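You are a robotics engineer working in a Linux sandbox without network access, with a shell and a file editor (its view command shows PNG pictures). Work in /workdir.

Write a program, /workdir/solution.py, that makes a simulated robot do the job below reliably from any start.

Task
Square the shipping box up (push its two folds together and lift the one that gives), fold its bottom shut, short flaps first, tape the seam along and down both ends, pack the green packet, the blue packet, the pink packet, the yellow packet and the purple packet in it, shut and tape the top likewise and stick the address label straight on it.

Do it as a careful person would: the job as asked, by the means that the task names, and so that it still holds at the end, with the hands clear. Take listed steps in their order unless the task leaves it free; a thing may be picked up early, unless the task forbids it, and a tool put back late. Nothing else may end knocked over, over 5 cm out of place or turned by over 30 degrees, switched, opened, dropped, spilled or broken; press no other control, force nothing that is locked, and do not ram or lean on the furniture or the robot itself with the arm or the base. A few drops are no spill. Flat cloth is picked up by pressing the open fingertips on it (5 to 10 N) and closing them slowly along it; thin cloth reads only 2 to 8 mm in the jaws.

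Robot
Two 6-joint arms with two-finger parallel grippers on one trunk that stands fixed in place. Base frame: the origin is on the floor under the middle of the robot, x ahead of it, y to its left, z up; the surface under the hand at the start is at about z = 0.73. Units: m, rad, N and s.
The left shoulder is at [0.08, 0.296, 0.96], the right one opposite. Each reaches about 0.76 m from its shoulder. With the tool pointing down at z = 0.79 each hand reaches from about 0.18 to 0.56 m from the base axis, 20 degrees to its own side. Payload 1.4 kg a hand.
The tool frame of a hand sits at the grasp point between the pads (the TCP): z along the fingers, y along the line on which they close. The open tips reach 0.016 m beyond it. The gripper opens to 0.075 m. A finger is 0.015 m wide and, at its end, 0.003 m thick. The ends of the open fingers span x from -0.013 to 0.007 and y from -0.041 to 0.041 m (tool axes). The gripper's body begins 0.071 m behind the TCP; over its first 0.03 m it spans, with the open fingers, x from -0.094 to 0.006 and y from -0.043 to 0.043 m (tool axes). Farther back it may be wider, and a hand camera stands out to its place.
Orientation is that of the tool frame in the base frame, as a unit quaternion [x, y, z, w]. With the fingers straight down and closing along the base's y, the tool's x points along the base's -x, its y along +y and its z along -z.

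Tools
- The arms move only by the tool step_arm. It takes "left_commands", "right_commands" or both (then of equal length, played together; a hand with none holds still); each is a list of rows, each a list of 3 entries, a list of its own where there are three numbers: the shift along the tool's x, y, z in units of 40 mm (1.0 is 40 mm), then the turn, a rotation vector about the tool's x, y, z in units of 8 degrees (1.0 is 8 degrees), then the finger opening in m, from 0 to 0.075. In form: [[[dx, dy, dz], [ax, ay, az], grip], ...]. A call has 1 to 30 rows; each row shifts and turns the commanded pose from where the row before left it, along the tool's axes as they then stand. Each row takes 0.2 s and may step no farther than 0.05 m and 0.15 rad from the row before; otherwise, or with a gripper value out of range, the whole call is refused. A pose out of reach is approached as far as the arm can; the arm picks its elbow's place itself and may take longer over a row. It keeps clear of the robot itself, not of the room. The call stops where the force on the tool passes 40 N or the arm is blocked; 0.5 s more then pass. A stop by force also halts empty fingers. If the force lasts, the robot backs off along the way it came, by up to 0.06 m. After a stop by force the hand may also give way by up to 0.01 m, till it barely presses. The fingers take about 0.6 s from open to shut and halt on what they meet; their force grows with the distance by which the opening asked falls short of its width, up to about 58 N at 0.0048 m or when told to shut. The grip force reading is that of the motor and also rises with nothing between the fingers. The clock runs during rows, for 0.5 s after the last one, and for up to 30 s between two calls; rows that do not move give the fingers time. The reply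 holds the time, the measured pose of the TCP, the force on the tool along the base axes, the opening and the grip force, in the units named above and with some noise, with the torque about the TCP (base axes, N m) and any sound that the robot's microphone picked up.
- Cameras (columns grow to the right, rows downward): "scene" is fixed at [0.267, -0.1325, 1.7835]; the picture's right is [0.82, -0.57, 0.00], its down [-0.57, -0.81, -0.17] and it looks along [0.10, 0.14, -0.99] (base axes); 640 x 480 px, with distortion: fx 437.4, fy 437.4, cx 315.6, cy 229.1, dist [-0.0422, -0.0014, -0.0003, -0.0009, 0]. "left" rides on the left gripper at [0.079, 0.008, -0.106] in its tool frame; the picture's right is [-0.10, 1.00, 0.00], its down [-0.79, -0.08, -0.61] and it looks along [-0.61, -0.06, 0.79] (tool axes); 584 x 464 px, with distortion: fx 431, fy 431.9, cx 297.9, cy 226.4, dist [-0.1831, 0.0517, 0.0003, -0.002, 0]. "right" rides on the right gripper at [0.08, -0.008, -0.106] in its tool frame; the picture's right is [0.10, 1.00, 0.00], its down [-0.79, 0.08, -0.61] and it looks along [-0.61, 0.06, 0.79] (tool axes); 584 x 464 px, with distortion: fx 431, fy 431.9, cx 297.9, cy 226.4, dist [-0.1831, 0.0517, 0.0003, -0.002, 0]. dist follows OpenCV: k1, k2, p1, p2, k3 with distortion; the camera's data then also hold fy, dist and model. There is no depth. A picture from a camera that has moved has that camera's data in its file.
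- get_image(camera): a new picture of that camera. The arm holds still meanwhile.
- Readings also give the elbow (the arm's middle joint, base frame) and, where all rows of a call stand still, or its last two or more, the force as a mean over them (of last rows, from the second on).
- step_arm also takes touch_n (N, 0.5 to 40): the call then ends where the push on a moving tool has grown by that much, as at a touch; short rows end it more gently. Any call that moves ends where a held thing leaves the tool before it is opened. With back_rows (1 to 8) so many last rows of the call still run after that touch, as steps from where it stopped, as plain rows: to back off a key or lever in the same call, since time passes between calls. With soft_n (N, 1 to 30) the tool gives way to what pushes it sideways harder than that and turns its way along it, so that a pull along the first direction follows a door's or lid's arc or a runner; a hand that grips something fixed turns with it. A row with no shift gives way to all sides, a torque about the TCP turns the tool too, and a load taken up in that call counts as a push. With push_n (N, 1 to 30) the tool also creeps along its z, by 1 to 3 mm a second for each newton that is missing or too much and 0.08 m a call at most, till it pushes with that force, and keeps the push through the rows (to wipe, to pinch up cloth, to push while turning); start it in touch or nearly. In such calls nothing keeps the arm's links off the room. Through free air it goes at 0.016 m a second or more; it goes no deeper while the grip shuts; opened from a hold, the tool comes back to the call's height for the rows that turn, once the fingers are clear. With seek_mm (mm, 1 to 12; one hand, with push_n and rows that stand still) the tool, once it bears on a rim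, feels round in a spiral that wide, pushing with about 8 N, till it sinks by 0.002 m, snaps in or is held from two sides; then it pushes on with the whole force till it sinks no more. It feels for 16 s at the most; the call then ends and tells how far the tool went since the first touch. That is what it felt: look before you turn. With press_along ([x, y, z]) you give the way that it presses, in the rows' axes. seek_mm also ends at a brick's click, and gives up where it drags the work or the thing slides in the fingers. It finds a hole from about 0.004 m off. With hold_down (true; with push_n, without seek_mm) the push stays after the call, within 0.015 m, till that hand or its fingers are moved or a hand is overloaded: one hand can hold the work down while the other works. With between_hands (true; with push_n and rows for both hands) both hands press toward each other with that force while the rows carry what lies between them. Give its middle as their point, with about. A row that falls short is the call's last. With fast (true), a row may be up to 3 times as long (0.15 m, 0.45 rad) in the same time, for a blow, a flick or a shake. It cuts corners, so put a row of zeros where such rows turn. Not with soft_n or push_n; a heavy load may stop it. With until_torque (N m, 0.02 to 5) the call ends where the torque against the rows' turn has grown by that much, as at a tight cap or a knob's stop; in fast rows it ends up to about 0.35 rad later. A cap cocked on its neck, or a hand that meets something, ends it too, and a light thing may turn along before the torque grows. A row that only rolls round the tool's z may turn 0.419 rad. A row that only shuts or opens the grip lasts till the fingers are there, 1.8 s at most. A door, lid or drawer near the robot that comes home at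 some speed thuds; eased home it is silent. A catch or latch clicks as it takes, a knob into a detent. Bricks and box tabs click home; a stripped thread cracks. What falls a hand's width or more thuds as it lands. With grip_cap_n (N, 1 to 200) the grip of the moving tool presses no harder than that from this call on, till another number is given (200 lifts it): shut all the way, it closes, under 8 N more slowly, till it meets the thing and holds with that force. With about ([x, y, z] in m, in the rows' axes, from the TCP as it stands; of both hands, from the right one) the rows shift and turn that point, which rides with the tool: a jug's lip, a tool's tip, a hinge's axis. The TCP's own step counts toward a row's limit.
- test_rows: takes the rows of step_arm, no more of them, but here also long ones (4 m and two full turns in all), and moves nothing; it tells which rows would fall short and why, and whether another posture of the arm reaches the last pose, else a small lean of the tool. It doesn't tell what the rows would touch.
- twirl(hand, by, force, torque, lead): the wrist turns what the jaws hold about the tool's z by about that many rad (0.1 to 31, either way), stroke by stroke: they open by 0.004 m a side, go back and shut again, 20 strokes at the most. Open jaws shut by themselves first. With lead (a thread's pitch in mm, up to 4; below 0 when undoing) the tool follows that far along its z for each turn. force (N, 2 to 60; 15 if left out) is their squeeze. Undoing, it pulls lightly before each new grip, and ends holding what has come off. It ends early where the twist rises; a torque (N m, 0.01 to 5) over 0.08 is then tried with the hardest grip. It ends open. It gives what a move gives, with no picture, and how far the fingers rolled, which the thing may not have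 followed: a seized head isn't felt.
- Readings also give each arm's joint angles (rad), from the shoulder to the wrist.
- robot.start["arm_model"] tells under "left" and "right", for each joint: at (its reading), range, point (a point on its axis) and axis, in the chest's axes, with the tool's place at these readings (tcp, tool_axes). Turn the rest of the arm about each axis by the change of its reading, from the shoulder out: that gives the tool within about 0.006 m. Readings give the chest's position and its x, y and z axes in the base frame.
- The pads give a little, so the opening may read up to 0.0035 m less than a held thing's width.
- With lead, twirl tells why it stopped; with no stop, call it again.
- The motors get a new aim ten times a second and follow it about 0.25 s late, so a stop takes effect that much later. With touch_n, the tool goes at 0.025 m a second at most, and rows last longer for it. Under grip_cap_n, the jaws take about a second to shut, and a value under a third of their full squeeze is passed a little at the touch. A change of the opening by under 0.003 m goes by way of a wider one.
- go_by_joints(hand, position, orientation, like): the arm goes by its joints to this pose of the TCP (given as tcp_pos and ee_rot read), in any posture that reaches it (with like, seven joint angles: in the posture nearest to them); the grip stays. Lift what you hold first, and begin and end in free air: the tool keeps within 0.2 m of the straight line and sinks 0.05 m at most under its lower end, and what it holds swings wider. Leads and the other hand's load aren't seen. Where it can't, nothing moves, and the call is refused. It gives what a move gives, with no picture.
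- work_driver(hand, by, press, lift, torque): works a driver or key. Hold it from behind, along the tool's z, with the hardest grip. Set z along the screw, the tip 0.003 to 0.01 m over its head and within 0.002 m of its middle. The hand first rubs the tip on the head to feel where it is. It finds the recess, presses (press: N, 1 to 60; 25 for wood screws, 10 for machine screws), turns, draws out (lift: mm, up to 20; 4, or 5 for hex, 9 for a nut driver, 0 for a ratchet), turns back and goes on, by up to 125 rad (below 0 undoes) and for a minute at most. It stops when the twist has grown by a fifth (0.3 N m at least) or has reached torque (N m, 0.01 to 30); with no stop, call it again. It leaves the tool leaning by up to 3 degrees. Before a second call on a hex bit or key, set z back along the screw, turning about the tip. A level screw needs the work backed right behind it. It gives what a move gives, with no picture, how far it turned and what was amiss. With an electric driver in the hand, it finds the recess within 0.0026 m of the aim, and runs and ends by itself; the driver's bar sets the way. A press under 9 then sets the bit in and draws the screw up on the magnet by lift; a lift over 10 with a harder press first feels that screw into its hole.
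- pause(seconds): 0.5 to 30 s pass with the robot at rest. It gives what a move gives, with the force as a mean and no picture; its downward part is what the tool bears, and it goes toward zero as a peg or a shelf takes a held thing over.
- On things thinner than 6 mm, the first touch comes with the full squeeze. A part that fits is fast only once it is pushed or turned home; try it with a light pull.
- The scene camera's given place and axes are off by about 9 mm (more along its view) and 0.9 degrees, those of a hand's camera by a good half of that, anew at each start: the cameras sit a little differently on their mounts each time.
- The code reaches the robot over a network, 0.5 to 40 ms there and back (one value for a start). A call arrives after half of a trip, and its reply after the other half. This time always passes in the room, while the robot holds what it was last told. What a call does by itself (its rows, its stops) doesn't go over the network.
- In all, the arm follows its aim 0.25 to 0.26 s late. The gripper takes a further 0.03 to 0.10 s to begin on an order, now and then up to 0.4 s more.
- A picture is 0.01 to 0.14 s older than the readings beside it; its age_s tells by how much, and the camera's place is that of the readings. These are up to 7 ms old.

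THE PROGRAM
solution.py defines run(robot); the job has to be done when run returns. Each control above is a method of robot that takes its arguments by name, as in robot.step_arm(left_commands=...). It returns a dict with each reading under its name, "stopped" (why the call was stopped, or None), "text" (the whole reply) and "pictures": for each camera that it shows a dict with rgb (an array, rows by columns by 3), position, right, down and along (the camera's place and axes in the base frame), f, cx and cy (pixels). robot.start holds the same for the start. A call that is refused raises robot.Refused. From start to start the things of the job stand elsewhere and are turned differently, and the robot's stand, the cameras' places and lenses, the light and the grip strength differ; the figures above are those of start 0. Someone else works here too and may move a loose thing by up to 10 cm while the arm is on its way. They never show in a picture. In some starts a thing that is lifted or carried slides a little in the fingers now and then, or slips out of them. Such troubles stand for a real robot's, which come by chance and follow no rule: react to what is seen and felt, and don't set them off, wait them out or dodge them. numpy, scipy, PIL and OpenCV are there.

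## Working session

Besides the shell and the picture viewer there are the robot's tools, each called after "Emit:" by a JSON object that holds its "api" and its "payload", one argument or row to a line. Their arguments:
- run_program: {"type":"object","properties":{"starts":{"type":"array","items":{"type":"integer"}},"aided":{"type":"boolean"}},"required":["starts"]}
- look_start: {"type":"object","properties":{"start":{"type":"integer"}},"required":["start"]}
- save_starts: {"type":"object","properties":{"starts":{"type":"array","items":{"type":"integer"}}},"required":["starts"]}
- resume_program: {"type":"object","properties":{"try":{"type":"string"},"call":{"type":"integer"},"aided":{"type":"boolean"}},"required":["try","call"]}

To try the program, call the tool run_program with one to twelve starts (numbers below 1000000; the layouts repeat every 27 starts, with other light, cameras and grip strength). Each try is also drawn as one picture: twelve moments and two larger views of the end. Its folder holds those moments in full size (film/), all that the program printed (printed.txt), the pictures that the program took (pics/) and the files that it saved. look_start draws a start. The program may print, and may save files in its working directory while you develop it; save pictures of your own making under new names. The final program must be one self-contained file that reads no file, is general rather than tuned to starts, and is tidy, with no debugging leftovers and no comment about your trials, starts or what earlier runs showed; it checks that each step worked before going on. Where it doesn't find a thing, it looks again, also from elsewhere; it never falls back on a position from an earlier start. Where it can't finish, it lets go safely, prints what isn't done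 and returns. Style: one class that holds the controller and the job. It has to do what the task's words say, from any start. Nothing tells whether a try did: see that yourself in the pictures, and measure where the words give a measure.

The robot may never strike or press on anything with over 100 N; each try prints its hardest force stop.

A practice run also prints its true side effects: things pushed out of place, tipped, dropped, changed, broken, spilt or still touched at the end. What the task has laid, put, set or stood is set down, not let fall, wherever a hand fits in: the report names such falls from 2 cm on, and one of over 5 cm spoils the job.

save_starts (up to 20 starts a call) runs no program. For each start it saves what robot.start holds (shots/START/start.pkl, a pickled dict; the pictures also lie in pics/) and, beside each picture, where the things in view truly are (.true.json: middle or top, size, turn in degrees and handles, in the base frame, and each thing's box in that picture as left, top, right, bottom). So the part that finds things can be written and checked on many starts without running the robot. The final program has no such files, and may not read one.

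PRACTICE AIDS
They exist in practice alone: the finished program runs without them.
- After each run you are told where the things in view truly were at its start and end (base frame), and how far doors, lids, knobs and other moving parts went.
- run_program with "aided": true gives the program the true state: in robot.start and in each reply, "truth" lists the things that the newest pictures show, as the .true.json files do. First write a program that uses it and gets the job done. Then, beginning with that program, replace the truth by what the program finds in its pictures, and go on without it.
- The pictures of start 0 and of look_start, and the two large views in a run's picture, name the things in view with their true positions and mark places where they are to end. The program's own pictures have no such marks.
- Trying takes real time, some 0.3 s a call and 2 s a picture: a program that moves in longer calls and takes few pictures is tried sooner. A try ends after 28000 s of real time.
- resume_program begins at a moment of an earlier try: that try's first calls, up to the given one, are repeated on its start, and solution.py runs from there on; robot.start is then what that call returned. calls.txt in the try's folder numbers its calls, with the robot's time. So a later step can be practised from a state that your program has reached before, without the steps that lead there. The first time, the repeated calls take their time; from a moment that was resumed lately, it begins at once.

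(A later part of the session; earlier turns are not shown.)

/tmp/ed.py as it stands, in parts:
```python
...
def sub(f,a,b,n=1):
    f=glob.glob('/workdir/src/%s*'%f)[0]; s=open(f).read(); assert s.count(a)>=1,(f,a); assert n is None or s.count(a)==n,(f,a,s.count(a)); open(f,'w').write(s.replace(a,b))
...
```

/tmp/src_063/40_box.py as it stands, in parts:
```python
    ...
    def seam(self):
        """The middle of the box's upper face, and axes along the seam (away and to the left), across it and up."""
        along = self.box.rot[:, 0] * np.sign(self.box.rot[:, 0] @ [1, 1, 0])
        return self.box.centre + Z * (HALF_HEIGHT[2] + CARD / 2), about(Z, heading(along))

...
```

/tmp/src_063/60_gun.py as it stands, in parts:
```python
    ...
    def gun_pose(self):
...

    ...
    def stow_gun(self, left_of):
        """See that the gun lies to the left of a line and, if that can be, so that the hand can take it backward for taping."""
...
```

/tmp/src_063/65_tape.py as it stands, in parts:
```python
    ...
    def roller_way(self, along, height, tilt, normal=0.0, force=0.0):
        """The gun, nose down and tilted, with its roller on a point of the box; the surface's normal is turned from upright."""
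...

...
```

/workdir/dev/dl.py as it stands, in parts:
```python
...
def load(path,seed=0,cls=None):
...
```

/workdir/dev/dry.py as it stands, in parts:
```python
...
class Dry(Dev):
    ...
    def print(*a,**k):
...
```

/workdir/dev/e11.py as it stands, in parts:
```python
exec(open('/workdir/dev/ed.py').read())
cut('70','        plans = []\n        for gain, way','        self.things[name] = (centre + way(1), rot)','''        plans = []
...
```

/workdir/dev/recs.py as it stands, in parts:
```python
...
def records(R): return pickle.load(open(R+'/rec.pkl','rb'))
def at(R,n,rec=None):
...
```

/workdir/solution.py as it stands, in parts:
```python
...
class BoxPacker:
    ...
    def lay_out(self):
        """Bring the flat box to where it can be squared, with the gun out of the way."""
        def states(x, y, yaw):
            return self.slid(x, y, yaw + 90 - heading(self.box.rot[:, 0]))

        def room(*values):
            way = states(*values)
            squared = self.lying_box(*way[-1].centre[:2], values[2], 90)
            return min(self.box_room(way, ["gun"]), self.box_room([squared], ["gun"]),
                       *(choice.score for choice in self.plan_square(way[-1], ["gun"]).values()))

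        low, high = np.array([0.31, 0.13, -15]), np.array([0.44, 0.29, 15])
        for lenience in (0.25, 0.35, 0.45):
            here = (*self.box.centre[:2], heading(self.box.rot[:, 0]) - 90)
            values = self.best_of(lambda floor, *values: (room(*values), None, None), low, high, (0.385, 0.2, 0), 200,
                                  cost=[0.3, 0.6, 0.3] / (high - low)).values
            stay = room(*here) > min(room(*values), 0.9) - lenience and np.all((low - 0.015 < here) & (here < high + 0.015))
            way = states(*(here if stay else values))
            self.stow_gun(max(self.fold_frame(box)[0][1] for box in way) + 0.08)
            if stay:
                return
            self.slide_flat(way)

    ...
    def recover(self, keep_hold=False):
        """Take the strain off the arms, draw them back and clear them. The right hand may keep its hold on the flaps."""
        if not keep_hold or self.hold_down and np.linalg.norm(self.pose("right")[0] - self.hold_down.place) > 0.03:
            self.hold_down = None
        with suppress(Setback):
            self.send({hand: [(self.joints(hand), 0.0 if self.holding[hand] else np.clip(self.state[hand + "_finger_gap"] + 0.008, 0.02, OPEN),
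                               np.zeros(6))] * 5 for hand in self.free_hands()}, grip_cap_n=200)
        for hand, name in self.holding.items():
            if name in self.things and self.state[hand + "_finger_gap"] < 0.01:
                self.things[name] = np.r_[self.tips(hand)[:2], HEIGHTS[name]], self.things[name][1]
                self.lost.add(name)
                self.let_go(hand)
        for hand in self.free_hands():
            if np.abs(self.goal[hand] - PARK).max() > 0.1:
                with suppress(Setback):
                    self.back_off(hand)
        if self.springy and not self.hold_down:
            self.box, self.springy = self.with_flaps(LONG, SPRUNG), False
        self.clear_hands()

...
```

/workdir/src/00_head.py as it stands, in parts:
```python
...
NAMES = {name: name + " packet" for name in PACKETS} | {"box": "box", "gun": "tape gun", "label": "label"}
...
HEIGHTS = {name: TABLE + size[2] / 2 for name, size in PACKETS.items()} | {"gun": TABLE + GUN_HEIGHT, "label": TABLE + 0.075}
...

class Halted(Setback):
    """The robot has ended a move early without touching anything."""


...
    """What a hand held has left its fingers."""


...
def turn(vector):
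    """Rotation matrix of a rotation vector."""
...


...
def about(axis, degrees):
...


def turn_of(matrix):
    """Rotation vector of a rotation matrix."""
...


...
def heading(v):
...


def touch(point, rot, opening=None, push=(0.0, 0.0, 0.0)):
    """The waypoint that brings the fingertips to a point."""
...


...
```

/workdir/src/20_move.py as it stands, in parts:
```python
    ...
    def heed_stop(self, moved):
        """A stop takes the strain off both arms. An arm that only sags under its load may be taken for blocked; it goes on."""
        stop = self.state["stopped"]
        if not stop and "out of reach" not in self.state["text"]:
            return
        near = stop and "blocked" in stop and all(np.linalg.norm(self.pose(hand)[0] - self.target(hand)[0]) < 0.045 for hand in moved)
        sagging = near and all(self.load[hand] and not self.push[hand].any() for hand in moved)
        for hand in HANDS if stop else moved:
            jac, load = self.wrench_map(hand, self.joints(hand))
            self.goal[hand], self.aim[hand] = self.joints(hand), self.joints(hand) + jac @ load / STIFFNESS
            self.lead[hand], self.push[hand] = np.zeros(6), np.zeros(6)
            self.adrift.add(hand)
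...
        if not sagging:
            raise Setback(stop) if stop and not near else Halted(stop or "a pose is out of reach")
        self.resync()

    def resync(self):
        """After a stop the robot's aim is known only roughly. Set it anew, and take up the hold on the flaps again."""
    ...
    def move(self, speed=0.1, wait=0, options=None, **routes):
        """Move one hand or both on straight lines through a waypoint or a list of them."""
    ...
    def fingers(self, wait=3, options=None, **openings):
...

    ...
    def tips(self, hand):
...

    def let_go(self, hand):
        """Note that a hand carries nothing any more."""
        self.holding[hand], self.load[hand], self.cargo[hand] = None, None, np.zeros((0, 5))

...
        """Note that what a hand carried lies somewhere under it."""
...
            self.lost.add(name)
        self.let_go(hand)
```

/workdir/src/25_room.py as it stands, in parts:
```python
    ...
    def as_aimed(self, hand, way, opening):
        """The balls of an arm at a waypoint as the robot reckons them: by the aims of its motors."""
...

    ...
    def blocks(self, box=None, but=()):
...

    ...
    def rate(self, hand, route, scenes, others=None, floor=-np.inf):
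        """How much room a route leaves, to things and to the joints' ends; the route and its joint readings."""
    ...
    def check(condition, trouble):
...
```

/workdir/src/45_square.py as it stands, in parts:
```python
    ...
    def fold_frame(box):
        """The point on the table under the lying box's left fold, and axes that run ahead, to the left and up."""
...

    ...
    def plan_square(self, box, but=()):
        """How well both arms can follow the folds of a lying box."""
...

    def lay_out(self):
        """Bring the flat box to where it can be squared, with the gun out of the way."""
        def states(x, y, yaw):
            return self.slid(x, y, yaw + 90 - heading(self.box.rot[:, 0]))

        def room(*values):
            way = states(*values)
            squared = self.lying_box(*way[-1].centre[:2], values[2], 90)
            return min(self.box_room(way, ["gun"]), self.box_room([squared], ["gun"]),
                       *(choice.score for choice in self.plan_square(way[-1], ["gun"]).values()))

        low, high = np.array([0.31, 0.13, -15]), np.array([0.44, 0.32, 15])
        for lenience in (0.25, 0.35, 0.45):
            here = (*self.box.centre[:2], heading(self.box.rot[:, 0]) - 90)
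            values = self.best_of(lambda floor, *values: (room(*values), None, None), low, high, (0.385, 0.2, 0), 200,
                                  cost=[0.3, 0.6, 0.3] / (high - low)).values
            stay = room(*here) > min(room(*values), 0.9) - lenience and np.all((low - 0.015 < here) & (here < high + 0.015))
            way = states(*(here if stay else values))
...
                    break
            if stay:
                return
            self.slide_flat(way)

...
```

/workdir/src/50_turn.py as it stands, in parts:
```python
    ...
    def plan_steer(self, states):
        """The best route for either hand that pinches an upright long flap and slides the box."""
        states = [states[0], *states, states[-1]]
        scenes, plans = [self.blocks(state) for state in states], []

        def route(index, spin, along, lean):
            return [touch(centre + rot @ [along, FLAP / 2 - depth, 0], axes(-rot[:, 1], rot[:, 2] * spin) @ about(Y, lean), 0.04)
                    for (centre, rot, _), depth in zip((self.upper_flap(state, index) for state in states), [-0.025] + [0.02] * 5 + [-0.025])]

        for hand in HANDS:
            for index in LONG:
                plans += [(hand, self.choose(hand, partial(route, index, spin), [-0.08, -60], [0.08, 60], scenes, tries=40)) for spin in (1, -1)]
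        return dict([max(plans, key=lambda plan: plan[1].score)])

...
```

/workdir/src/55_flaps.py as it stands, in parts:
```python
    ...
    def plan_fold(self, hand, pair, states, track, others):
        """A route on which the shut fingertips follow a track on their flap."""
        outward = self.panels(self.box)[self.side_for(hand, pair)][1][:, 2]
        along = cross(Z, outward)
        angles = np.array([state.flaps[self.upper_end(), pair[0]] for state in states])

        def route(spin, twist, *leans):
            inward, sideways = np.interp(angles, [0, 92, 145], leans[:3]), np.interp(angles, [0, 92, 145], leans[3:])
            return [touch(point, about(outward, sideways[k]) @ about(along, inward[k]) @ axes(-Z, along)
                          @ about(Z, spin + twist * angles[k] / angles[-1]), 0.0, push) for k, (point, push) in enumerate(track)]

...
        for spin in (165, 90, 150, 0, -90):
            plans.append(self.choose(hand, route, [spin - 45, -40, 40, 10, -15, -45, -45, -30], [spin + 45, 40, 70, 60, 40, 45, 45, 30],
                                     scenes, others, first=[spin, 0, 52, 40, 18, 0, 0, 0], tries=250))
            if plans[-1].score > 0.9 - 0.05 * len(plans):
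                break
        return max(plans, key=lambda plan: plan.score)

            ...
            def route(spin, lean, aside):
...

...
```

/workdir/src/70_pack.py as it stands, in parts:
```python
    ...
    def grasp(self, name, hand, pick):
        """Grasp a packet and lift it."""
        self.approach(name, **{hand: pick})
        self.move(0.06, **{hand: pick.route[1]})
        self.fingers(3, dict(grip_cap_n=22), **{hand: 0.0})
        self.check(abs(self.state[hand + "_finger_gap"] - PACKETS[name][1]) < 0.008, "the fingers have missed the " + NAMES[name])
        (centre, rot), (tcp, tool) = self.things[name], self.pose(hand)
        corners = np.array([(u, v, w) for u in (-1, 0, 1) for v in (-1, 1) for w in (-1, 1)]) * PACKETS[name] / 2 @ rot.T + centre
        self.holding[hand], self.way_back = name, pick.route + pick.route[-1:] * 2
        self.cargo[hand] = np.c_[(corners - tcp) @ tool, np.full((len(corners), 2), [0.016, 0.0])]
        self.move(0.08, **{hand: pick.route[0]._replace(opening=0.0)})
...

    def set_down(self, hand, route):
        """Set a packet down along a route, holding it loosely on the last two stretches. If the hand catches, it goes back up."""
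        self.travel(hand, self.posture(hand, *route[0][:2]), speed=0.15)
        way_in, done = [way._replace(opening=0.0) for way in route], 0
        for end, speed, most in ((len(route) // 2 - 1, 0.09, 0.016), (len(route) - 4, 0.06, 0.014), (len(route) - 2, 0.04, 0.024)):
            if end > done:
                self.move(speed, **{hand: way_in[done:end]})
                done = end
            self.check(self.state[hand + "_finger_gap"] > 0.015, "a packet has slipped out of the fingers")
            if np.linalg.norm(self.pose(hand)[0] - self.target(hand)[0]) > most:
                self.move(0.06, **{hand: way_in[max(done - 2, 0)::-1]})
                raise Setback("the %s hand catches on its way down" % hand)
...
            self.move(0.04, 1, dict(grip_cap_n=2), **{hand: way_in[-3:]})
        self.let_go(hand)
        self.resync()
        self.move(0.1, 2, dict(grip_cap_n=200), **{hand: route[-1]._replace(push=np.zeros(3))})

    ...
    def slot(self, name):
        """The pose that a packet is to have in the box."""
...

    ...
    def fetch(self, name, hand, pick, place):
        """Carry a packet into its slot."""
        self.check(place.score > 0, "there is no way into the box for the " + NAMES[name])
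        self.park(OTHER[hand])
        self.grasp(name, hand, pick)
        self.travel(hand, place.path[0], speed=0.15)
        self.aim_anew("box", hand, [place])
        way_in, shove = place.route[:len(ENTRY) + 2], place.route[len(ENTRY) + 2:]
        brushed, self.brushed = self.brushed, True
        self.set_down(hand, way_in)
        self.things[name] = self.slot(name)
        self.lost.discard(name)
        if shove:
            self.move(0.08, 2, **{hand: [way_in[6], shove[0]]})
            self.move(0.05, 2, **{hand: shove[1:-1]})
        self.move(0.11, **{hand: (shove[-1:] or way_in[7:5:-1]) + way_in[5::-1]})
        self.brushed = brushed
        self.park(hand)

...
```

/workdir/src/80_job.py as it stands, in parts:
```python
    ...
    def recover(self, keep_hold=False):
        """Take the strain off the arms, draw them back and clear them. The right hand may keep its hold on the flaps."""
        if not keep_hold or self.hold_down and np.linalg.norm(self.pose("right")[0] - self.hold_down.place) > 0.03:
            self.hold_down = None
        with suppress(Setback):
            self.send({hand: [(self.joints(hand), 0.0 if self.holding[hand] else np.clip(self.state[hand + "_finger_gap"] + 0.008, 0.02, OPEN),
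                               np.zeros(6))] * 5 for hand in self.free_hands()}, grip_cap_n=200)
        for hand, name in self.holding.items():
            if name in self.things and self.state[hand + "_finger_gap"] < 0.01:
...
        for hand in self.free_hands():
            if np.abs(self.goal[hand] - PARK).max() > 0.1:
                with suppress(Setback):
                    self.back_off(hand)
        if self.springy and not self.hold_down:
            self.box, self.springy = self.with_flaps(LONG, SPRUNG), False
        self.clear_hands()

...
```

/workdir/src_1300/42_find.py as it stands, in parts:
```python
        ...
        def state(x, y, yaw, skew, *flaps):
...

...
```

```bash
cd /workdir && python3 - <<'E'
exec(open('dev/ed.py').read())
# squaring
sub('45',"np.array([0.44, 0.29, 15])","np.array([0.44, 0.32, 15])")
sub('45',"""            self.stow_gun(max(self.fold_frame(box)[0][1] for box in way) + 0.08)
""","""            for gap in (0.08, 0.13):
                self.stow_gun(max(self.fold_frame(box)[0][1] for box in way) + gap)
                if self.plan_square(way[-1])["left"].score >= min(self.plan_square(way[-1], ["gun"])["left"].score, 0.5):
                    break
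""")
# slips
sub('00',"""class Halted(Setback):
    \"\"\"The robot has ended a move early without touching anything.\"\"\"
""","""class Halted(Setback):
    \"\"\"The robot has ended a move early without touching anything.\"\"\"


class Slipped(Setback):
    \"\"\"What a hand held has left its fingers.\"\"\"
""")
sub('20',"""        if not sagging:
            raise""","""        if stop and "left the tool" in stop:
            self.lose(next((hand for hand in moved if hand + " hand" in stop), next(iter(moved))))
            raise Slipped(stop)
        if not sagging:
            raise""")
sub('20',"""        self.holding[hand], self.load[hand], self.cargo[hand] = None, None, np.zeros((0, 5))
""","""        self.holding[hand], self.load[hand], self.cargo[hand] = None, None, np.zeros((0, 5))

    def lose(self, hand):
        \"\"\"Note that what a hand carried lies somewhere under it.\"\"\"
        name = self.holding[hand]
        if name in self.things:
            centre, rot = self.gun_pose() if name == "gun" else (self.tips(hand), self.things[name][1])
            self.things[name] = np.r_[centre[:2], HEIGHTS[name]], about(Z, heading(rot[:, 0]))
            self.lost.add(name)
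        self.let_go(hand)
""")
sub('80',"""                self.things[name] = np.r_[self.tips(hand)[:2], HEIGHTS[name]], self.things[name][1]
                self.lost.add(name)
                self.let_go(hand)
""","""                self.lose(hand)
""")
sub('70',"""        self.move(0.04, 1, dict(grip_cap_n=2), **{hand: way_in[-3:]})
        self.let_go(hand)
""","""        with suppress(Slipped):  # it may slide down the last bit
            self.move(0.04, 1, dict(grip_cap_n=2), **{hand: way_in[-3:]})
        self.let_go(hand)
        self.resync()
""")
sub('70',"""        self.things[name] = self.slot(name)
        if shove:""","""        self.things[name] = self.slot(name)
        self.lost.discard(name)
        if shove:""")
sub('70',"""        self.move(0.08, **{hand: pick.route[0]._replace(opening=0.0)})
""","""        self.move(0.08, **{hand: pick.route[0]._replace(opening=0.0)})
        self.check(self.state[hand + "_finger_gap"] > 0.015, "the %s has slipped out of the fingers" % NAMES[name])
""")
sub('55',"scenes, plans = [self.blocks(state) for state in states], []\n        for spin in (165","scenes, plans = [self.blocks(state, self.packed) for state in states], []\n        for spin in (165")
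E
cat src/10_arm.py | sed -n 1,60p; cat dev/harness.py
```

```text
class BoxPacker:
    """Controller and job. Poses are true poses in a frame level with the table; joints are as the motors read them."""

    def __init__(self, robot):
        cv2.setNumThreads(1)
        self.robot = robot
        self.state = robot.start
        self.base = (np.array(self.state["chest axes"]).T, np.array(self.state["chest position"]))
        self.low, self.high = np.array(self.state["arm_model"]["left"]["range"])[JOINTS].T
        self.low[2] = 0.46  # short of the straight elbow
        self.offset = {hand: np.zeros(6) for hand in HANDS}
        self.aim = {hand: self.joints(hand) for hand in HANDS}
        self.goal = dict(self.aim)
        self.lead = {hand: np.zeros(6) for hand in HANDS}
        self.push = {hand: np.zeros(6) for hand in HANDS}
        self.grip = dict.fromkeys(HANDS, OPEN)
        self.adrift = set()  # arms whose aim is known only roughly
        self.sounds = []
        self.holding = dict.fromkeys(HANDS)  # the name of what a hand carries, its mass and centre, and balls on it
        self.load = dict.fromkeys(HANDS)
        self.cargo = {hand: np.zeros((0, 5)) for hand in HANDS}
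        self.way_back = self.gun_hold = self.gun_home = None
        self.hold_down = None  # the waypoint at which the right hand keeps the long flaps shut
        self.veer = 0.0  # by how much the gun turns from the seam toward its far end, to stay in reach
        self.fixed = list(FIXED)
        self.edge = self.rim = None  # how near to the robot and how far to its right the table is known to go
        self.box, self.maybe = None, []  # the state in which the box is expected, and others in which it may be
        self.springy = False  # whether only a hand keeps the long flaps shut
        self.brushed = False  # whether an upright long flap may have been bent inward
        self.things, self.packed, self.lost = {}, {}, set()  # poses on the table and in the box, and names without one
        self.drags = Counter()  # how often a hand has tried to draw each thing nearer
        self.alarms = 0  # how many times in a row things have seemed to be moved
        self.random = np.random.default_rng(0)
        self.roominess = np.zeros(20)  # at the waypoints of the routes last rated; the tightest is looked at first
        self.mount, self.lens, self.grey = {}, {}, {}
        for name, picture in self.state["pictures"].items():
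            place = np.array(picture["position"])
            rot = Rotation.from_matrix(np.column_stack([picture[k] for k in ("right", "down", "along")])).as_matrix()
            if name in HANDS:
                tcp, tool = self.forward(name, self.joints(name))[:2]
                place, rot = tool.T @ (place - tcp), tool.T @ rot
            self.mount[name] = (place, rot)
            self.lens[name] = (np.array([[picture["f"], 0, picture["cx"]], [0, picture["fy"], picture["cy"]], [0, 0, 1]]),
                               np.array(picture["dist"], float))

    # ---------------------------------------------------------------- kinematics (for one posture or a stack)

    def forward(self, hand, q):
        """TCP, tool axes, and a point and the direction of each joint's axis."""
        side, (chest, origin) = SIDE[hand], self.base
        plane = chest @ spun(2, -side * q[..., 0])
        links = plane[..., None, :, :] @ spun(1, np.cumsum(q[..., 1:4], -1))
        tool = links[..., 2, :, :] @ spun(0, side * (np.pi / 2 - q[..., 4])) @ spun(2, -side * q[..., 5])
        points, spins = np.zeros(q.shape + (3,)), np.empty(q.shape + (3,))
        points[..., 0, :] = origin + chest @ (ARM_ROOT * [1, side, 1])
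        points[..., 1, :] = plane[..., 0] * SHOULDER
        points[..., 2:5, :] = (links @ LINKS[:, :, None])[..., 0]
        points = np.cumsum(points, -2)
        spins[..., 0, :], spins[..., 1:4, :] = -side * chest[:, 2], plane[..., None, :, 1]
        spins[..., 4, :], spins[..., 5, :] = -side * links[..., 2, :, 0], -side * tool[..., 2]

# ======================= development harness =======================
import pickle, time, base64, zlib, traceback, copy, sys
np.set_printoptions(precision=3,suppress=True,linewidth=200)
DEV=[]; DRY=False
TN=dict(green='green packet',blue='blue packet',pink='pink packet',yellow='yellow packet',purple='purple packet',label='address label',gun='red tape gun')
WALLS=('left','right','front','back')
def plain(v):
    if isinstance(v,(Box,Way,Choice)): return (type(v).__name__,)+tuple(plain(x) for x in v)
    if isinstance(v,list): return [plain(x) for x in v]
    return copy.deepcopy(v)
def unplain(v):
    if isinstance(v,tuple) and len(v) and isinstance(v[0],str) and v[0] in('Box','Way','Choice'): return globals()[v[0]](*[unplain(x) for x in v[1:]])
    if isinstance(v,list): return [unplain(x) for x in v]
    return v
def kabsch(A,B):
    a,b=A.mean(0),B.mean(0); U,_,Vt=np.linalg.svd((B-b).T@(A-a)); R=U@np.diag([1,1,np.linalg.det(U@Vt)])@Vt; return R,b-R@a
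def fit_truth(T,last=None):
    sk=[t['now'] if k!='back wall' else 180-t['now'] for k,t in T.items() if k.endswith(' wall')]
    sk=np.mean(sk) if sk else last.skew
    fl=np.zeros((2,4)) if last is None else last.flaps.copy()
    for e,en in enumerate(('bottom','top')):
        for i,w in enumerate(WALLS):
            if f'{w} {en} flap' in T: fl[e,i]=T[f'{w} {en} flap']['now']
    P=BoxPacker.panels(Box(np.zeros(3),np.eye(3),sk,fl)); A=[];B=[]
    for i,w in enumerate(WALLS):
        k='shipping box' if w=='front' else w+' wall'
        if k in T: A.append(P[i][0]); B.append(T[k]['centre'])
        for e,en in enumerate(('bottom','top')):
            t=T.get(f'{w} {en} flap')
            if t: c,R,h=P[4+4*e+i]; A+=[c,c-R[:,1]*h[1]]; B+=[t['centre'],t['pivot']]
    R,t=kabsch(np.array(A),np.array(B))
    return Box(t,R,sk,fl)
class Spy:
    def __init__(s,robot,dev): s.r=robot; s.start=robot.start; s.Refused=robot.Refused; s.dev=dev
    def __getattr__(s,name):
        def call(**kw):
            r=getattr(s.r,name)(**kw); s.dev.heard(name,kw,r); return r
        return call
class Dev(BoxPacker):
    SKIP=('robot','state','records','out','T','cpu','random')
    def __init__(s,robot,saved=None):
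        DEV[:]=[s]; s.records=[]; s.out=open('log.txt','w'); s.T={}; s.calls=0; s.K=None; s.tbox=None; s.done=0; s.cpu=time.process_time(); s.summary=[]
        if saved and 'calls' in saved:
            s.robot=Spy(robot,s); s.random=np.random.default_rng(0); s.state=robot.start if 'left_tcp_pos' in robot.start else saved['state']
        else: BoxPacker.__init__(s,Spy(robot,s))
        s.__dict__.update({k:unplain(v) for k,v in (saved or {}).items() if k not in s.SKIP})
        s.resumed=s.done; s.done=0; s.see(robot.start); s.__dict__.setdefault('rim',-0.22); s.__dict__.setdefault('brushed',False); s.drags=Counter(s.__dict__.get('drags') or {})
    def snapshot(s,skip=()): return {k:plain(v) for k,v in s.__dict__.items() if k not in s.SKIP+skip}
    def see(s,r):
        for t in r.get('truth') or []: s.T[t['name'].replace('shipping box ','')]=dict(t,call=s.calls)
    def say(s,*a): print('#%d'%s.calls,*a,file=s.out,flush=True)
    def heard(s,name,kw,r):
        s.calls+=1; s.see(r)
        s.records.append(dict(n=s.calls,name=name,kw=kw,reply={k:v for k,v in r.items() if k!='pictures'},snap=None if DRY else s.snapshot(('lens','cargo','way_back','summary'))))
        if 'left_tcp_pos' in r and name!='test_rows':
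            s.state=r; o='%.1f'%r['clock']
            if DRY or kw.get('seconds')==0.5: return
            for h in HANDS:
                if h+'_commands' in kw or kw.get('hand')==h:
                    p,R=s.pose(h); g,G=s.target(h)
                    o+=' |%s %s e%s %.1fd F%s g%.1f/%.0f'%(h[0],p.round(3),((p-g)*1000).round(0),np.degrees(np.linalg.norm(turn_of(R@G.T))),s.effort(h).round(0),r[h+'_finger_gap']*1000,r[h+'_finger_force'])
            extra=[l for l in r['text'].split('\n') if not l.startswith(('clock','left_','right_','chest','left joints','right joints','stops so far'))]
            f=sys._getframe(2); names=[]
            while f and len(names)<2:
                if f.f_code.co_name not in('send','move','swing','move_both','fingers','call','wrapped','roll_tape','resync','cut_tape'): names.append(f.f_code.co_name)
                f=f.f_back
            s.say(' ',names[0],o,r['stopped'] or '',' '.join(extra))
            if s.K and 'travel' not in names: s.truths(names[0])
    def look(s,name):
        v=BoxPacker.look(s,name)
        cv2.imwrite('v%04d_%s.png'%(s.calls,name),v['rgb'][:,:,::-1])
        s.records[-1]['view']={k:x for k,x in v.items() if k not in('rgb','clear')}; v['n']=s.calls
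        return v
    def true_box(s):
        T={k:t for k,t in s.T.items() if t['call']==s.calls}
        if sum('flap' in k for k in T)<2: return None
        b=fit_truth(T,s.tbox); s.tbox=b; K,t=s.K
        return b._replace(centre=K.T@(b.centre-t),rot=K.T@b.rot)
    def true_thing(s,name):
        t=s.T.get(TN[name]); K,sh=s.K
        return t and t['call']==s.calls and (K.T@(np.array(t['centre'])-sh),t['yaw']-heading(K[:,0]),t['tilt'])
    def truths(s,where):
        b=s.true_box(); o=''
        if b:
            o='box %s d%s rot%s skew %.0f %s'%(b.centre.round(3),((b.centre-s.box.centre)*1000).round(0),np.degrees(turn_of(b.rot@s.box.rot.T)).round(0),b.skew,' '.join('%.0f'%a for a in b.flaps[s.upper_end()]))
        for h,n in s.holding.items():
            t=n and s.true_thing(n)
            if t and n=='gun':
                c,G=s.gun_pose(); o+=' gun slip %s'%((t[0]-c)@G*1000).round(0)
                if where=='tape_seam': o+=' roller %s'%(s.roller()*1000).round(0)
            elif t: p,R=s.pose(h); o+=' %s in hand %s yaw %.0f tilt %.0f'%(n,((t[0]-p)@R*1000).round(0),t[1],t[2])
        if where in('set_down','shove','fetch','stick_label','take_stock'):
            for n in (*PACKETS,'label'):
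                t=s.true_thing(n)
                if t and b and np.all(np.abs((t[0]-b.centre)@b.rot)[:2]<(0.13,0.1)) and (n=='label' or where!='stick_label'):
                    F=s.seam()[1]; o+=' %s%s %.0f/%.0f'%(n[:2],((t[0]-np.r_[b.centre[:2],FLOOR])@F*1000).round(0),(t[1]-heading(F[:,0])+90)%180-90,t[2])
        if o: s.say('      T',o)
    def mark(s,name):
        d=s.snapshot(); d['state']={k:v for k,v in s.state.items() if k!='pictures'}
        pickle.dump(d,open('ck_%s.pkl'%name,'wb'))
    def attempt(s,title,step):
        if s.done<s.resumed: s.done+=1; return True
        if s.done>=STOP: raise KeyboardInterrupt
        s.mark('%02d'%s.done); s.say('STEP',s.done,title,'t=%.0f cpu=%.0f'%(s.state['clock'],time.process_time()-s.cpu))
        def run():
            try: step()
            except Setback as e:
                s.say('SETBACK',e,' < '.join(f.name for f in traceback.extract_tb(e.__traceback__)[::-1] if f.name not in('wrapped','check','run')))
                if DRY: raise KeyboardInterrupt
                raise
            except Exception:
                s.say('SETBACK CRASH',traceback.format_exc())
                if DRY: raise KeyboardInterrupt
                raise
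        ok=BoxPacker.attempt(s,title,run); s.done+=1
        if not DRY: pickle.dump(s.records,open('rec.pkl','wb'))
        return ok
    def get_bearings(s):
        BoxPacker.get_bearings(s)
        s.say('edge %.3f'%s.edge,'leaflet',(s.fixed[len(FIXED)][0]-s.fixed[len(FIXED)][1]@[0,0,0.17]),'box',s.box.centre,'%.0f'%(heading(s.box.rot[:,0])-90),{k:v[0][:2].round(2).tolist() for k,v in s.things.items()})
        N=[k for k in s.things if TN[k] in s.T]
        if len(N)>3:
            A=np.array([s.things[k][0] for k in N]); B=np.array([s.T[TN[k]]['centre'] for k in N]); A[:,2]=B[:,2]=0
            s.K=kabsch(np.vstack([A,A+Z]),np.vstack([B,B+Z])); s.say('frame yaw %.1f'%heading(s.K[0][:,0]),'errors',(np.linalg.norm(A@s.K[0].T+s.K[1]-B,axis=1)*1000).round(1))
    def locate(s,name,views,expected,reach,searched=None):
        f=BoxPacker.locate(s,name,views,expected,reach,searched)
        if name=='box' or len(views)>1 or reach>0.02 or f.seen>0.25 and (not f.sure or np.linalg.norm(f.pose[0]-expected[0])>0.005):
            e=''
            if s.K and name!='box':
                t=s.true_thing(name)
                if t: e='err %s %.0f'%(((f.pose[0]-t[0])*1000).round(0),(heading(f.pose[1][:,0])-t[1]+45)%90-45)
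            elif s.K:
                b=s.true_box()
                if b: e='err %s rot%s skew %.0f/%.0f'%(((f.pose[0]-b.centre)*1000).round(0),np.degrees(turn_of(f.pose.rot@b.rot.T)).round(0),f.pose.skew,b.skew)
            s.say('    see',name,len(views),reach,'SURE' if f.sure else 'no','merit %.2f seen %.2f'%f[1:3],'off',((f.pose[0]-expected[0])*1000).round(0),e)
        return f
    def take_stock(s,name='box',closely=False):
        BoxPacker.take_stock(s,name,closely)
        if s.K: s.truths('take_stock')
    def approach(s,name,**c):
        s.say('APPROACH',sys._getframe(1).f_code.co_name,name,*['%s %.2f %s'%(h,x.score,'' if x.values is None else x.values.round(2)) for h,x in c.items()])
        s.summary.append((sys._getframe(1).f_code.co_name,min(x.score for x in c.values())))
        BoxPacker.approach(s,name,**c)
    def find_spot(s,*a):
        t=time.process_time(); r=BoxPacker.find_spot(s,*a); s.say('SPOT',sys._getframe(1).f_code.co_name,'%.2f'%r[0],r[1],'room %.2f'%a[0](*r[1]),{h:round(float(c.score),2) for h,c in r[2].items()},'%.1fs'%(time.process_time()-t))
        s.summary.append(('spot',r[0])); return r
    def recover(s,keep_hold=False):
        s.say('RECOVER',keep_hold,bool(s.hold_down))
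        try: BoxPacker.recover(s,keep_hold)
        except Exception as e:
            s.say('SETBACK in recover',e if isinstance(e,Setback) else traceback.format_exc()); raise
    def aim_tape(s):
        BoxPacker.aim_tape(s); s.say('VEER',s.veer,'room %.2f'%s.tape_room()); s.summary.append(('tape',s.tape_room()))
    def sight_gun(s,tol):
        h=s.gun_hold; r=BoxPacker.sight_gun(s,tol); o=''; t=s.K and s.T.get('red tape gun')
        if t and t['call']==s.calls:
            K,sh=s.K; c=K.T@(np.array(t['centre'])-sh); C,G=s.gun_pose(); u=(K.T@(np.array(t['handles'][0])-sh)-c)@G; piv=np.arctan2(-u[2],-u[0])
            o='true piv %.1f roller off %s'%(np.degrees(piv),(((c-C)@G+[0,0,0.139*piv])*1000).round(0))
        s.say('SIGHT shift %.1f turned %.1f'%(r*1000,np.degrees(turn_of(s.gun_hold[1]@h[1].T))[1]),o); return r
    def plan_place(s,name,hand,held=0.0):
        r=BoxPacker.plan_place(s,name,hand,held); s.say('PLACE',name,hand,'held %.0f'%held,'%.2f'%r.score,r.values.round(3))
        if held: s.summary.append(('place',r.score))
        return r
    def drag(s,name,worth):
        a=s.things[name][0]; BoxPacker.drag(s,name,worth); s.say('DRAGGED',name,a[:2],s.things[name][0][:2])
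    def bend(s,hand,pair):
        r=BoxPacker.bend(s,hand,pair); s.say('    bend',hand,'%.0f'%r); return r
def run(robot):
    saved=pickle.loads(zlib.decompress(base64.b64decode(SAVED))) if SAVED else None
    if saved and 'calls' not in saved: saved=saved.get(tuple(np.round(robot.start['pictures']['scene']['position'],3)))
    d=Dev(robot,saved)
    try: main(d)
    except KeyboardInterrupt: pass
    except Exception: print(traceback.format_exc()[-700:]); d.say(traceback.format_exc())
    finally:
        d.say('END t=%.0f cpu=%.0f'%(d.state['clock'],time.process_time()-d.cpu)); d.mark('end'); pickle.dump(d.records,open('rec.pkl','wb'))
STOP=99
def main(d): d.work()
```

```bash
cd /workdir && cat > /tmp/q8.py <<'E'
exec(open('/workdir/dev/recs.py').read())
R='/workdir/runs/063_start154'; rec=records(R)
for n,nh in ((473,469),(579,575),(522,522)):
    d=at(R,n,rec); hold=at(R,nh,rec).hold_down
    print(n,'offs',np.degrees(d.offset['left']).round(1),np.degrees(d.offset['right']).round(1),'veer',d.veer)
    def gap(a,b):
        D=cdist(a[:,:3],b[:,:3])-a[:,3:4]-b[:,3]; i,k=np.unravel_index(D.argmin(),D.shape); return D.min()*1000,i,k,a[i,:3],b[k,:3]
    for tilt in (0,-8,-15,-25):
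      for along in (-0.06,-0.075):
        out=[]
        for lp in (6,2):
            A=d.as_aimed('left',d.roller_way(along,0,tilt,0,lp),0.022)
            out.append([round(gap(A,d.as_aimed('right',hold._replace(push=hold.push*s),0.055))[0]) for s in (1,0.7,0.4,0)])
        w=d.roller_way(along,0,tilt,0,6)
        print(tilt,along,out,'rate %.2f'%d.rate('left',[w],[d.blocks()])[0],gap(d.as_aimed('left',w,0.022),d.as_aimed('right',hold,0.055))[1:])
E
python3 /tmp/q8.py
```

```text
473 offs [ 0.9  0.2 -0.1 -1.8 -0.9  0.5] [-0.8  0.3  0.2  0.6  1.5 -0.2] veer 0
0 -0.06 [[20, 18, 18, 23], [20, 18, 15, 12]] rate 1.50 (np.int64(5), np.int64(172), array([0.364, 0.075, 1.032]), array([0.4  , 0.03 , 1.015]))
0 -0.075 [[23, 21, 21, 25], [20, 17, 16, 13]] rate 1.50 (np.int64(6), np.int64(171), array([0.333, 0.053, 1.033]), array([0.375, 0.007, 1.037]))
-8 -0.06 [[19, 18, 16, 18], [18, 14, 12, 12]] rate 1.50 (np.int64(5), np.int64(181), array([0.388, 0.091, 1.036]), array([0.428, 0.057, 1.037]))
-8 -0.075 [[20, 18, 18, 20], [23, 19, 16, 13]] rate 1.50 (np.int64(0), np.int64(172), array([0.372, 0.082, 1.026]), array([0.4  , 0.03 , 1.015]))
-15 -0.06 [[17, 18, 21, 17], [17, 15, 13, 16]] rate 1.50 (np.int64(4), np.int64(181), array([0.408, 0.103, 1.038]), array([0.428, 0.057, 1.037]))
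-15 -0.075 [[17, 18, 17, 18], [16, 13, 12, 14]] rate 1.50 (np.int64(5), np.int64(181), array([0.398, 0.096, 1.037]), array([0.428, 0.057, 1.037]))
-25 -0.06 [[20, 16, 10, 11], [21, 19, 13, 5]] rate 1.50 (np.int64(3), np.int64(181), array([0.416, 0.109, 1.035]), array([0.428, 0.057, 1.037]))
-25 -0.075 [[16, 17, 16, 11], [17, 14, 15, 12]] rate 1.50 (np.int64(7), np.int64(181), array([0.409, 0.101, 1.044]), array([0.428, 0.057, 1.037]))
579 offs [ 0.9  0.2 -0.1 -1.8 -0.9  0.5] [-0.8  0.3  0.2  0.6  1.5 -0.2] veer 0
0 -0.06 [[18, 17, 20, 27], [14, 12, 11, 9]] rate 1.50 (np.int64(5), np.int64(172), array([0.371, 0.049, 1.032]), array([0.408, 0.006, 1.023]))
0 -0.075 [[21, 20, 22, 29], [14, 12, 10, 10]] rate 1.50 (np.int64(5), np.int64(172), array([0.359, 0.041, 1.032]), array([0.408, 0.006, 1.023]))
-8 -0.06 [[18, 16, 17, 22], [20, 16, 12, 9]] rate 1.50 (np.int64(6), np.int64(172), array([0.376, 0.051, 1.039]), array([0.408, 0.006, 1.023]))
-8 -0.075 [[18, 17, 18, 24], [18, 16, 12, 10]] rate 1.50 (np.int64(4), np.int64(172), array([0.381, 0.056, 1.036]), array([0.408, 0.006, 1.023]))
-15 -0.06 [[19, 21, 21, 19], [17, 15, 14, 18]] rate 1.50 (np.int64(4), np.int64(181), array([0.414, 0.079, 1.037]), array([0.44 , 0.033, 1.04 ]))
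-15 -0.075 [[18, 16, 16, 19], [17, 14, 13, 12]] rate 1.50 (np.int64(3), np.int64(172), array([0.38 , 0.056, 1.032]), array([0.408, 0.006, 1.023]))
-25 -0.06 [[21, 22, 16, 17], [20, 18, 20, 11]] rate 1.50 (np.int64(7), np.int64(181), array([0.427, 0.085, 1.043]), array([0.44 , 0.033, 1.04 ]))
-25 -0.075 [[17, 19, 21, 16], [17, 15, 15, 17]] rate 1.50 (np.int64(7), np.int64(181), array([0.414, 0.076, 1.042]), array([0.44 , 0.033, 1.04 ]))
522 offs [ 0.9  0.2 -0.1 -1.8 -0.9  0.5] [-0.8  0.3  0.2  0.6  1.5 -0.2] veer 0
0 -0.06 [[17, 15, 15, 19], [19, 16, 12, 9]] rate 1.50 (np.int64(1), np.int64(172), array([0.367, 0.078, 1.022]), array([0.4  , 0.033, 1.014]))
0 -0.075 [[19, 17, 17, 21], [18, 15, 14, 10]] rate 1.50 (np.int64(1), np.int64(172), array([0.354, 0.07 , 1.022]), array([0.4  , 0.033, 1.014]))
-8 -0.06 [[15, 15, 13, 15], [15, 10, 9, 10]] rate 1.50 (np.int64(5), np.int64(181), array([0.393, 0.092, 1.037]), array([0.428, 0.06 , 1.037]))
-8 -0.075 [[17, 16, 14, 16], [19, 15, 13, 10]] rate 1.50 (np.int64(0), np.int64(172), array([0.376, 0.083, 1.026]), array([0.4  , 0.033, 1.014]))
-15 -0.06 [[14, 13, 18, 13], [14, 11, 9, 13]] rate 1.50 (np.int64(6), np.int64(181), array([0.395, 0.092, 1.045]), array([0.428, 0.06 , 1.037]))
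-15 -0.075 [[13, 15, 14, 15], [13, 9, 9, 12]] rate 1.50 (np.int64(5), np.int64(181), array([0.402, 0.097, 1.038]), array([0.428, 0.06 , 1.037]))
-25 -0.06 [[17, 10, 4, 6], [19, 17, 8, 0]] rate 1.50 (np.int64(3), np.int64(181), array([0.421, 0.11 , 1.035]), array([0.428, 0.06 , 1.037]))
-25 -0.075 [[13, 14, 11, 7], [14, 11, 12, 7]] rate 1.50 (np.int64(3), np.int64(181), array([0.408, 0.101, 1.035]), array([0.428, 0.06 , 1.037]))
```

```bash
cd /workdir && cat > /tmp/q8.py <<'E'
exec(open('/workdir/dev/recs.py').read())
R='/workdir/runs/063_start154'; rec=records(R)
for n,nh in ((473,469),(579,575),(522,522)):
    d=at(R,n,rec); hold=at(R,nh,rec).hold_down
    def gap(a,b):
        D=cdist(a[:,:3],b[:,:3])-a[:,3:4]-b[:,3]; return D.min()*1000
    A=d.as_aimed('left',d.roller_way(-0.06,0,0,0,6),0.022); F=d.seam()[1]; tip=hold.place+hold.rot[:,2]*0.015
    print(n,'slant',heading(hold.rot[:,2])-heading(F[:,0]),'pitch',np.degrees(np.arcsin(-hold.rot[2,2])))
    for name,T in (('none',np.eye(3)),('slant10',about(Z,10)),('slant20',about(Z,20)),('pitch10',about(hold.rot[:,1],-10)),('pitch-10',about(hold.rot[:,1],10)),('roll',about(F[:,0],8)),('both',about(Z,10)@about(hold.rot[:,1],-10))):
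        out=[]
        for s in (0,0.17,0.33,0.5,0.75,1):
            w=touch(tip,turn(turn_of(T)*s)@hold.rot,0.055)._replace(push=hold.push*(1-s)); out.append(round(gap(A,d.as_aimed('right',w,0.055))))
        print(name,out,'rate %.2f'%d.rate('right',[w],[d.blocks()])[0],np.degrees(np.arcsin(-w.rot[2,2])).round())
E
python3 /tmp/q8.py; grep -h "out of reach, app" runs/06*/log.txt | sed -e 's/.*\(left\|right\) hand out of reach/\1 hand out of reach/' | cut -c1-220 | sort | uniq | shuf -n 14 --random-source=/bin/bash
```

```text
473 slant 49.13027213374204 pitch 42.0
none [20, 19, 18, 18, 19, 23] rate 0.82 42.0
slant10 [20, 21, 22, 24, 29, 36] rate 1.50 42.0
slant20 [20, 23, 26, 31, 41, 48] rate 0.55 42.0
pitch10 [20, 23, 26, 29, 33, 37] rate 0.08 32.0
pitch-10 [20, 15, 13, 13, 17, 23] rate 1.50 52.0
roll [20, 23, 25, 28, 33, 38] rate 0.35 36.0
both [20, 25, 29, 34, 41, 48] rate 0.94 32.0
579 slant 54.194342612494076 pitch 45.185436503317206
none [18, 17, 18, 19, 22, 27] rate 1.50 45.0
slant10 [18, 19, 21, 25, 31, 39] rate 1.50 45.0
slant20 [18, 21, 25, 32, 42, 49] rate 1.38 45.0
pitch10 [18, 21, 24, 28, 33, 37] rate 0.85 35.0
pitch-10 [18, 14, 13, 14, 19, 23] rate 1.50 55.0
roll [18, 21, 24, 28, 34, 40] rate 1.23 39.0
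both [18, 23, 28, 33, 41, 49] rate 1.50 35.0
522 slant 48.788780150171675 pitch 42.0
none [17, 16, 15, 15, 16, 19] rate 0.72 42.0
slant10 [17, 17, 18, 20, 25, 32] rate 1.50 42.0
slant20 [17, 19, 22, 27, 37, 45] rate 0.50 42.0
pitch10 [17, 20, 23, 26, 30, 34] rate 0.09 32.0
pitch-10 [17, 12, 9, 9, 14, 20] rate 1.50 52.0
roll [17, 20, 22, 25, 29, 34] rate 0.15 36.0
both [17, 22, 26, 31, 38, 45] rate 0.76 32.0
left hand out of reach, approached as far as the arm can: row 16 (row 16: the arm would meet the other arm; short by 0.021 m and 0.035 rad) heard: rip
left hand out of reach, approached as far as the arm can: row 1 (row 1: the arm can't take that pose from this posture; short by 0.0 m and 0.07 rad)
right hand out of reach, approached as far as the arm can: row 1 (row 1: the arm would meet the other arm; short by 0.005 m and 0.017 rad)
right hand out of reach, approached as far as the arm can: row 14 (row 14: the arm would meet the other arm; short by 0.01 m and 0.017 rad)
left hand out of reach, approached as far as the arm can: row 2 (row 2: the arm would meet the other arm; short by 0.024 m and 0.035 rad)
right hand out of reach, approached as far as the arm can: row 20 (row 20: the arm would meet the other arm; short by 0.011 m and 0.017 rad) stopped in row 21 (left hand): the arm was blocked (arm near the other arm); th
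right hand out of reach, approached as far as the arm can: row 1 (row 1: the arm would meet the other arm; short by 0.015 m and 0.052 rad)
left hand out of reach, approached as far as the arm can: row 16 (row 16: the arm would meet the other arm; short by 0.02 m and 0.017 rad) heard: rip
left hand out of reach, approached as far as the arm can: row 12 (row 12: the arm would meet the other arm; short by 0.007 m and 0.035 rad)
left hand out of reach, approached as far as the arm can: row 4 (row 4: the arm would meet the other arm; short by 0.01 m and 0.0 rad) heard: rip
left hand out of reach, approached as far as the arm can: row 4 (row 4: the arm would meet the other arm; short by 0.008 m and 0.0 rad) heard: rip
left hand out of reach, approached as far as the arm can: row 5 (row 5: the arm would meet the other arm; short by 0.012 m and 0.105 rad)
left hand out of reach, approached as far as the arm can: row 12 (row 12: the arm would meet the other arm; short by 0.004 m and 0.017 rad) heard: rip
right hand out of reach, approached as far as the arm can: row 1 (row 1: the arm would meet the other arm; short by 0.013 m and 0.017 rad)
```

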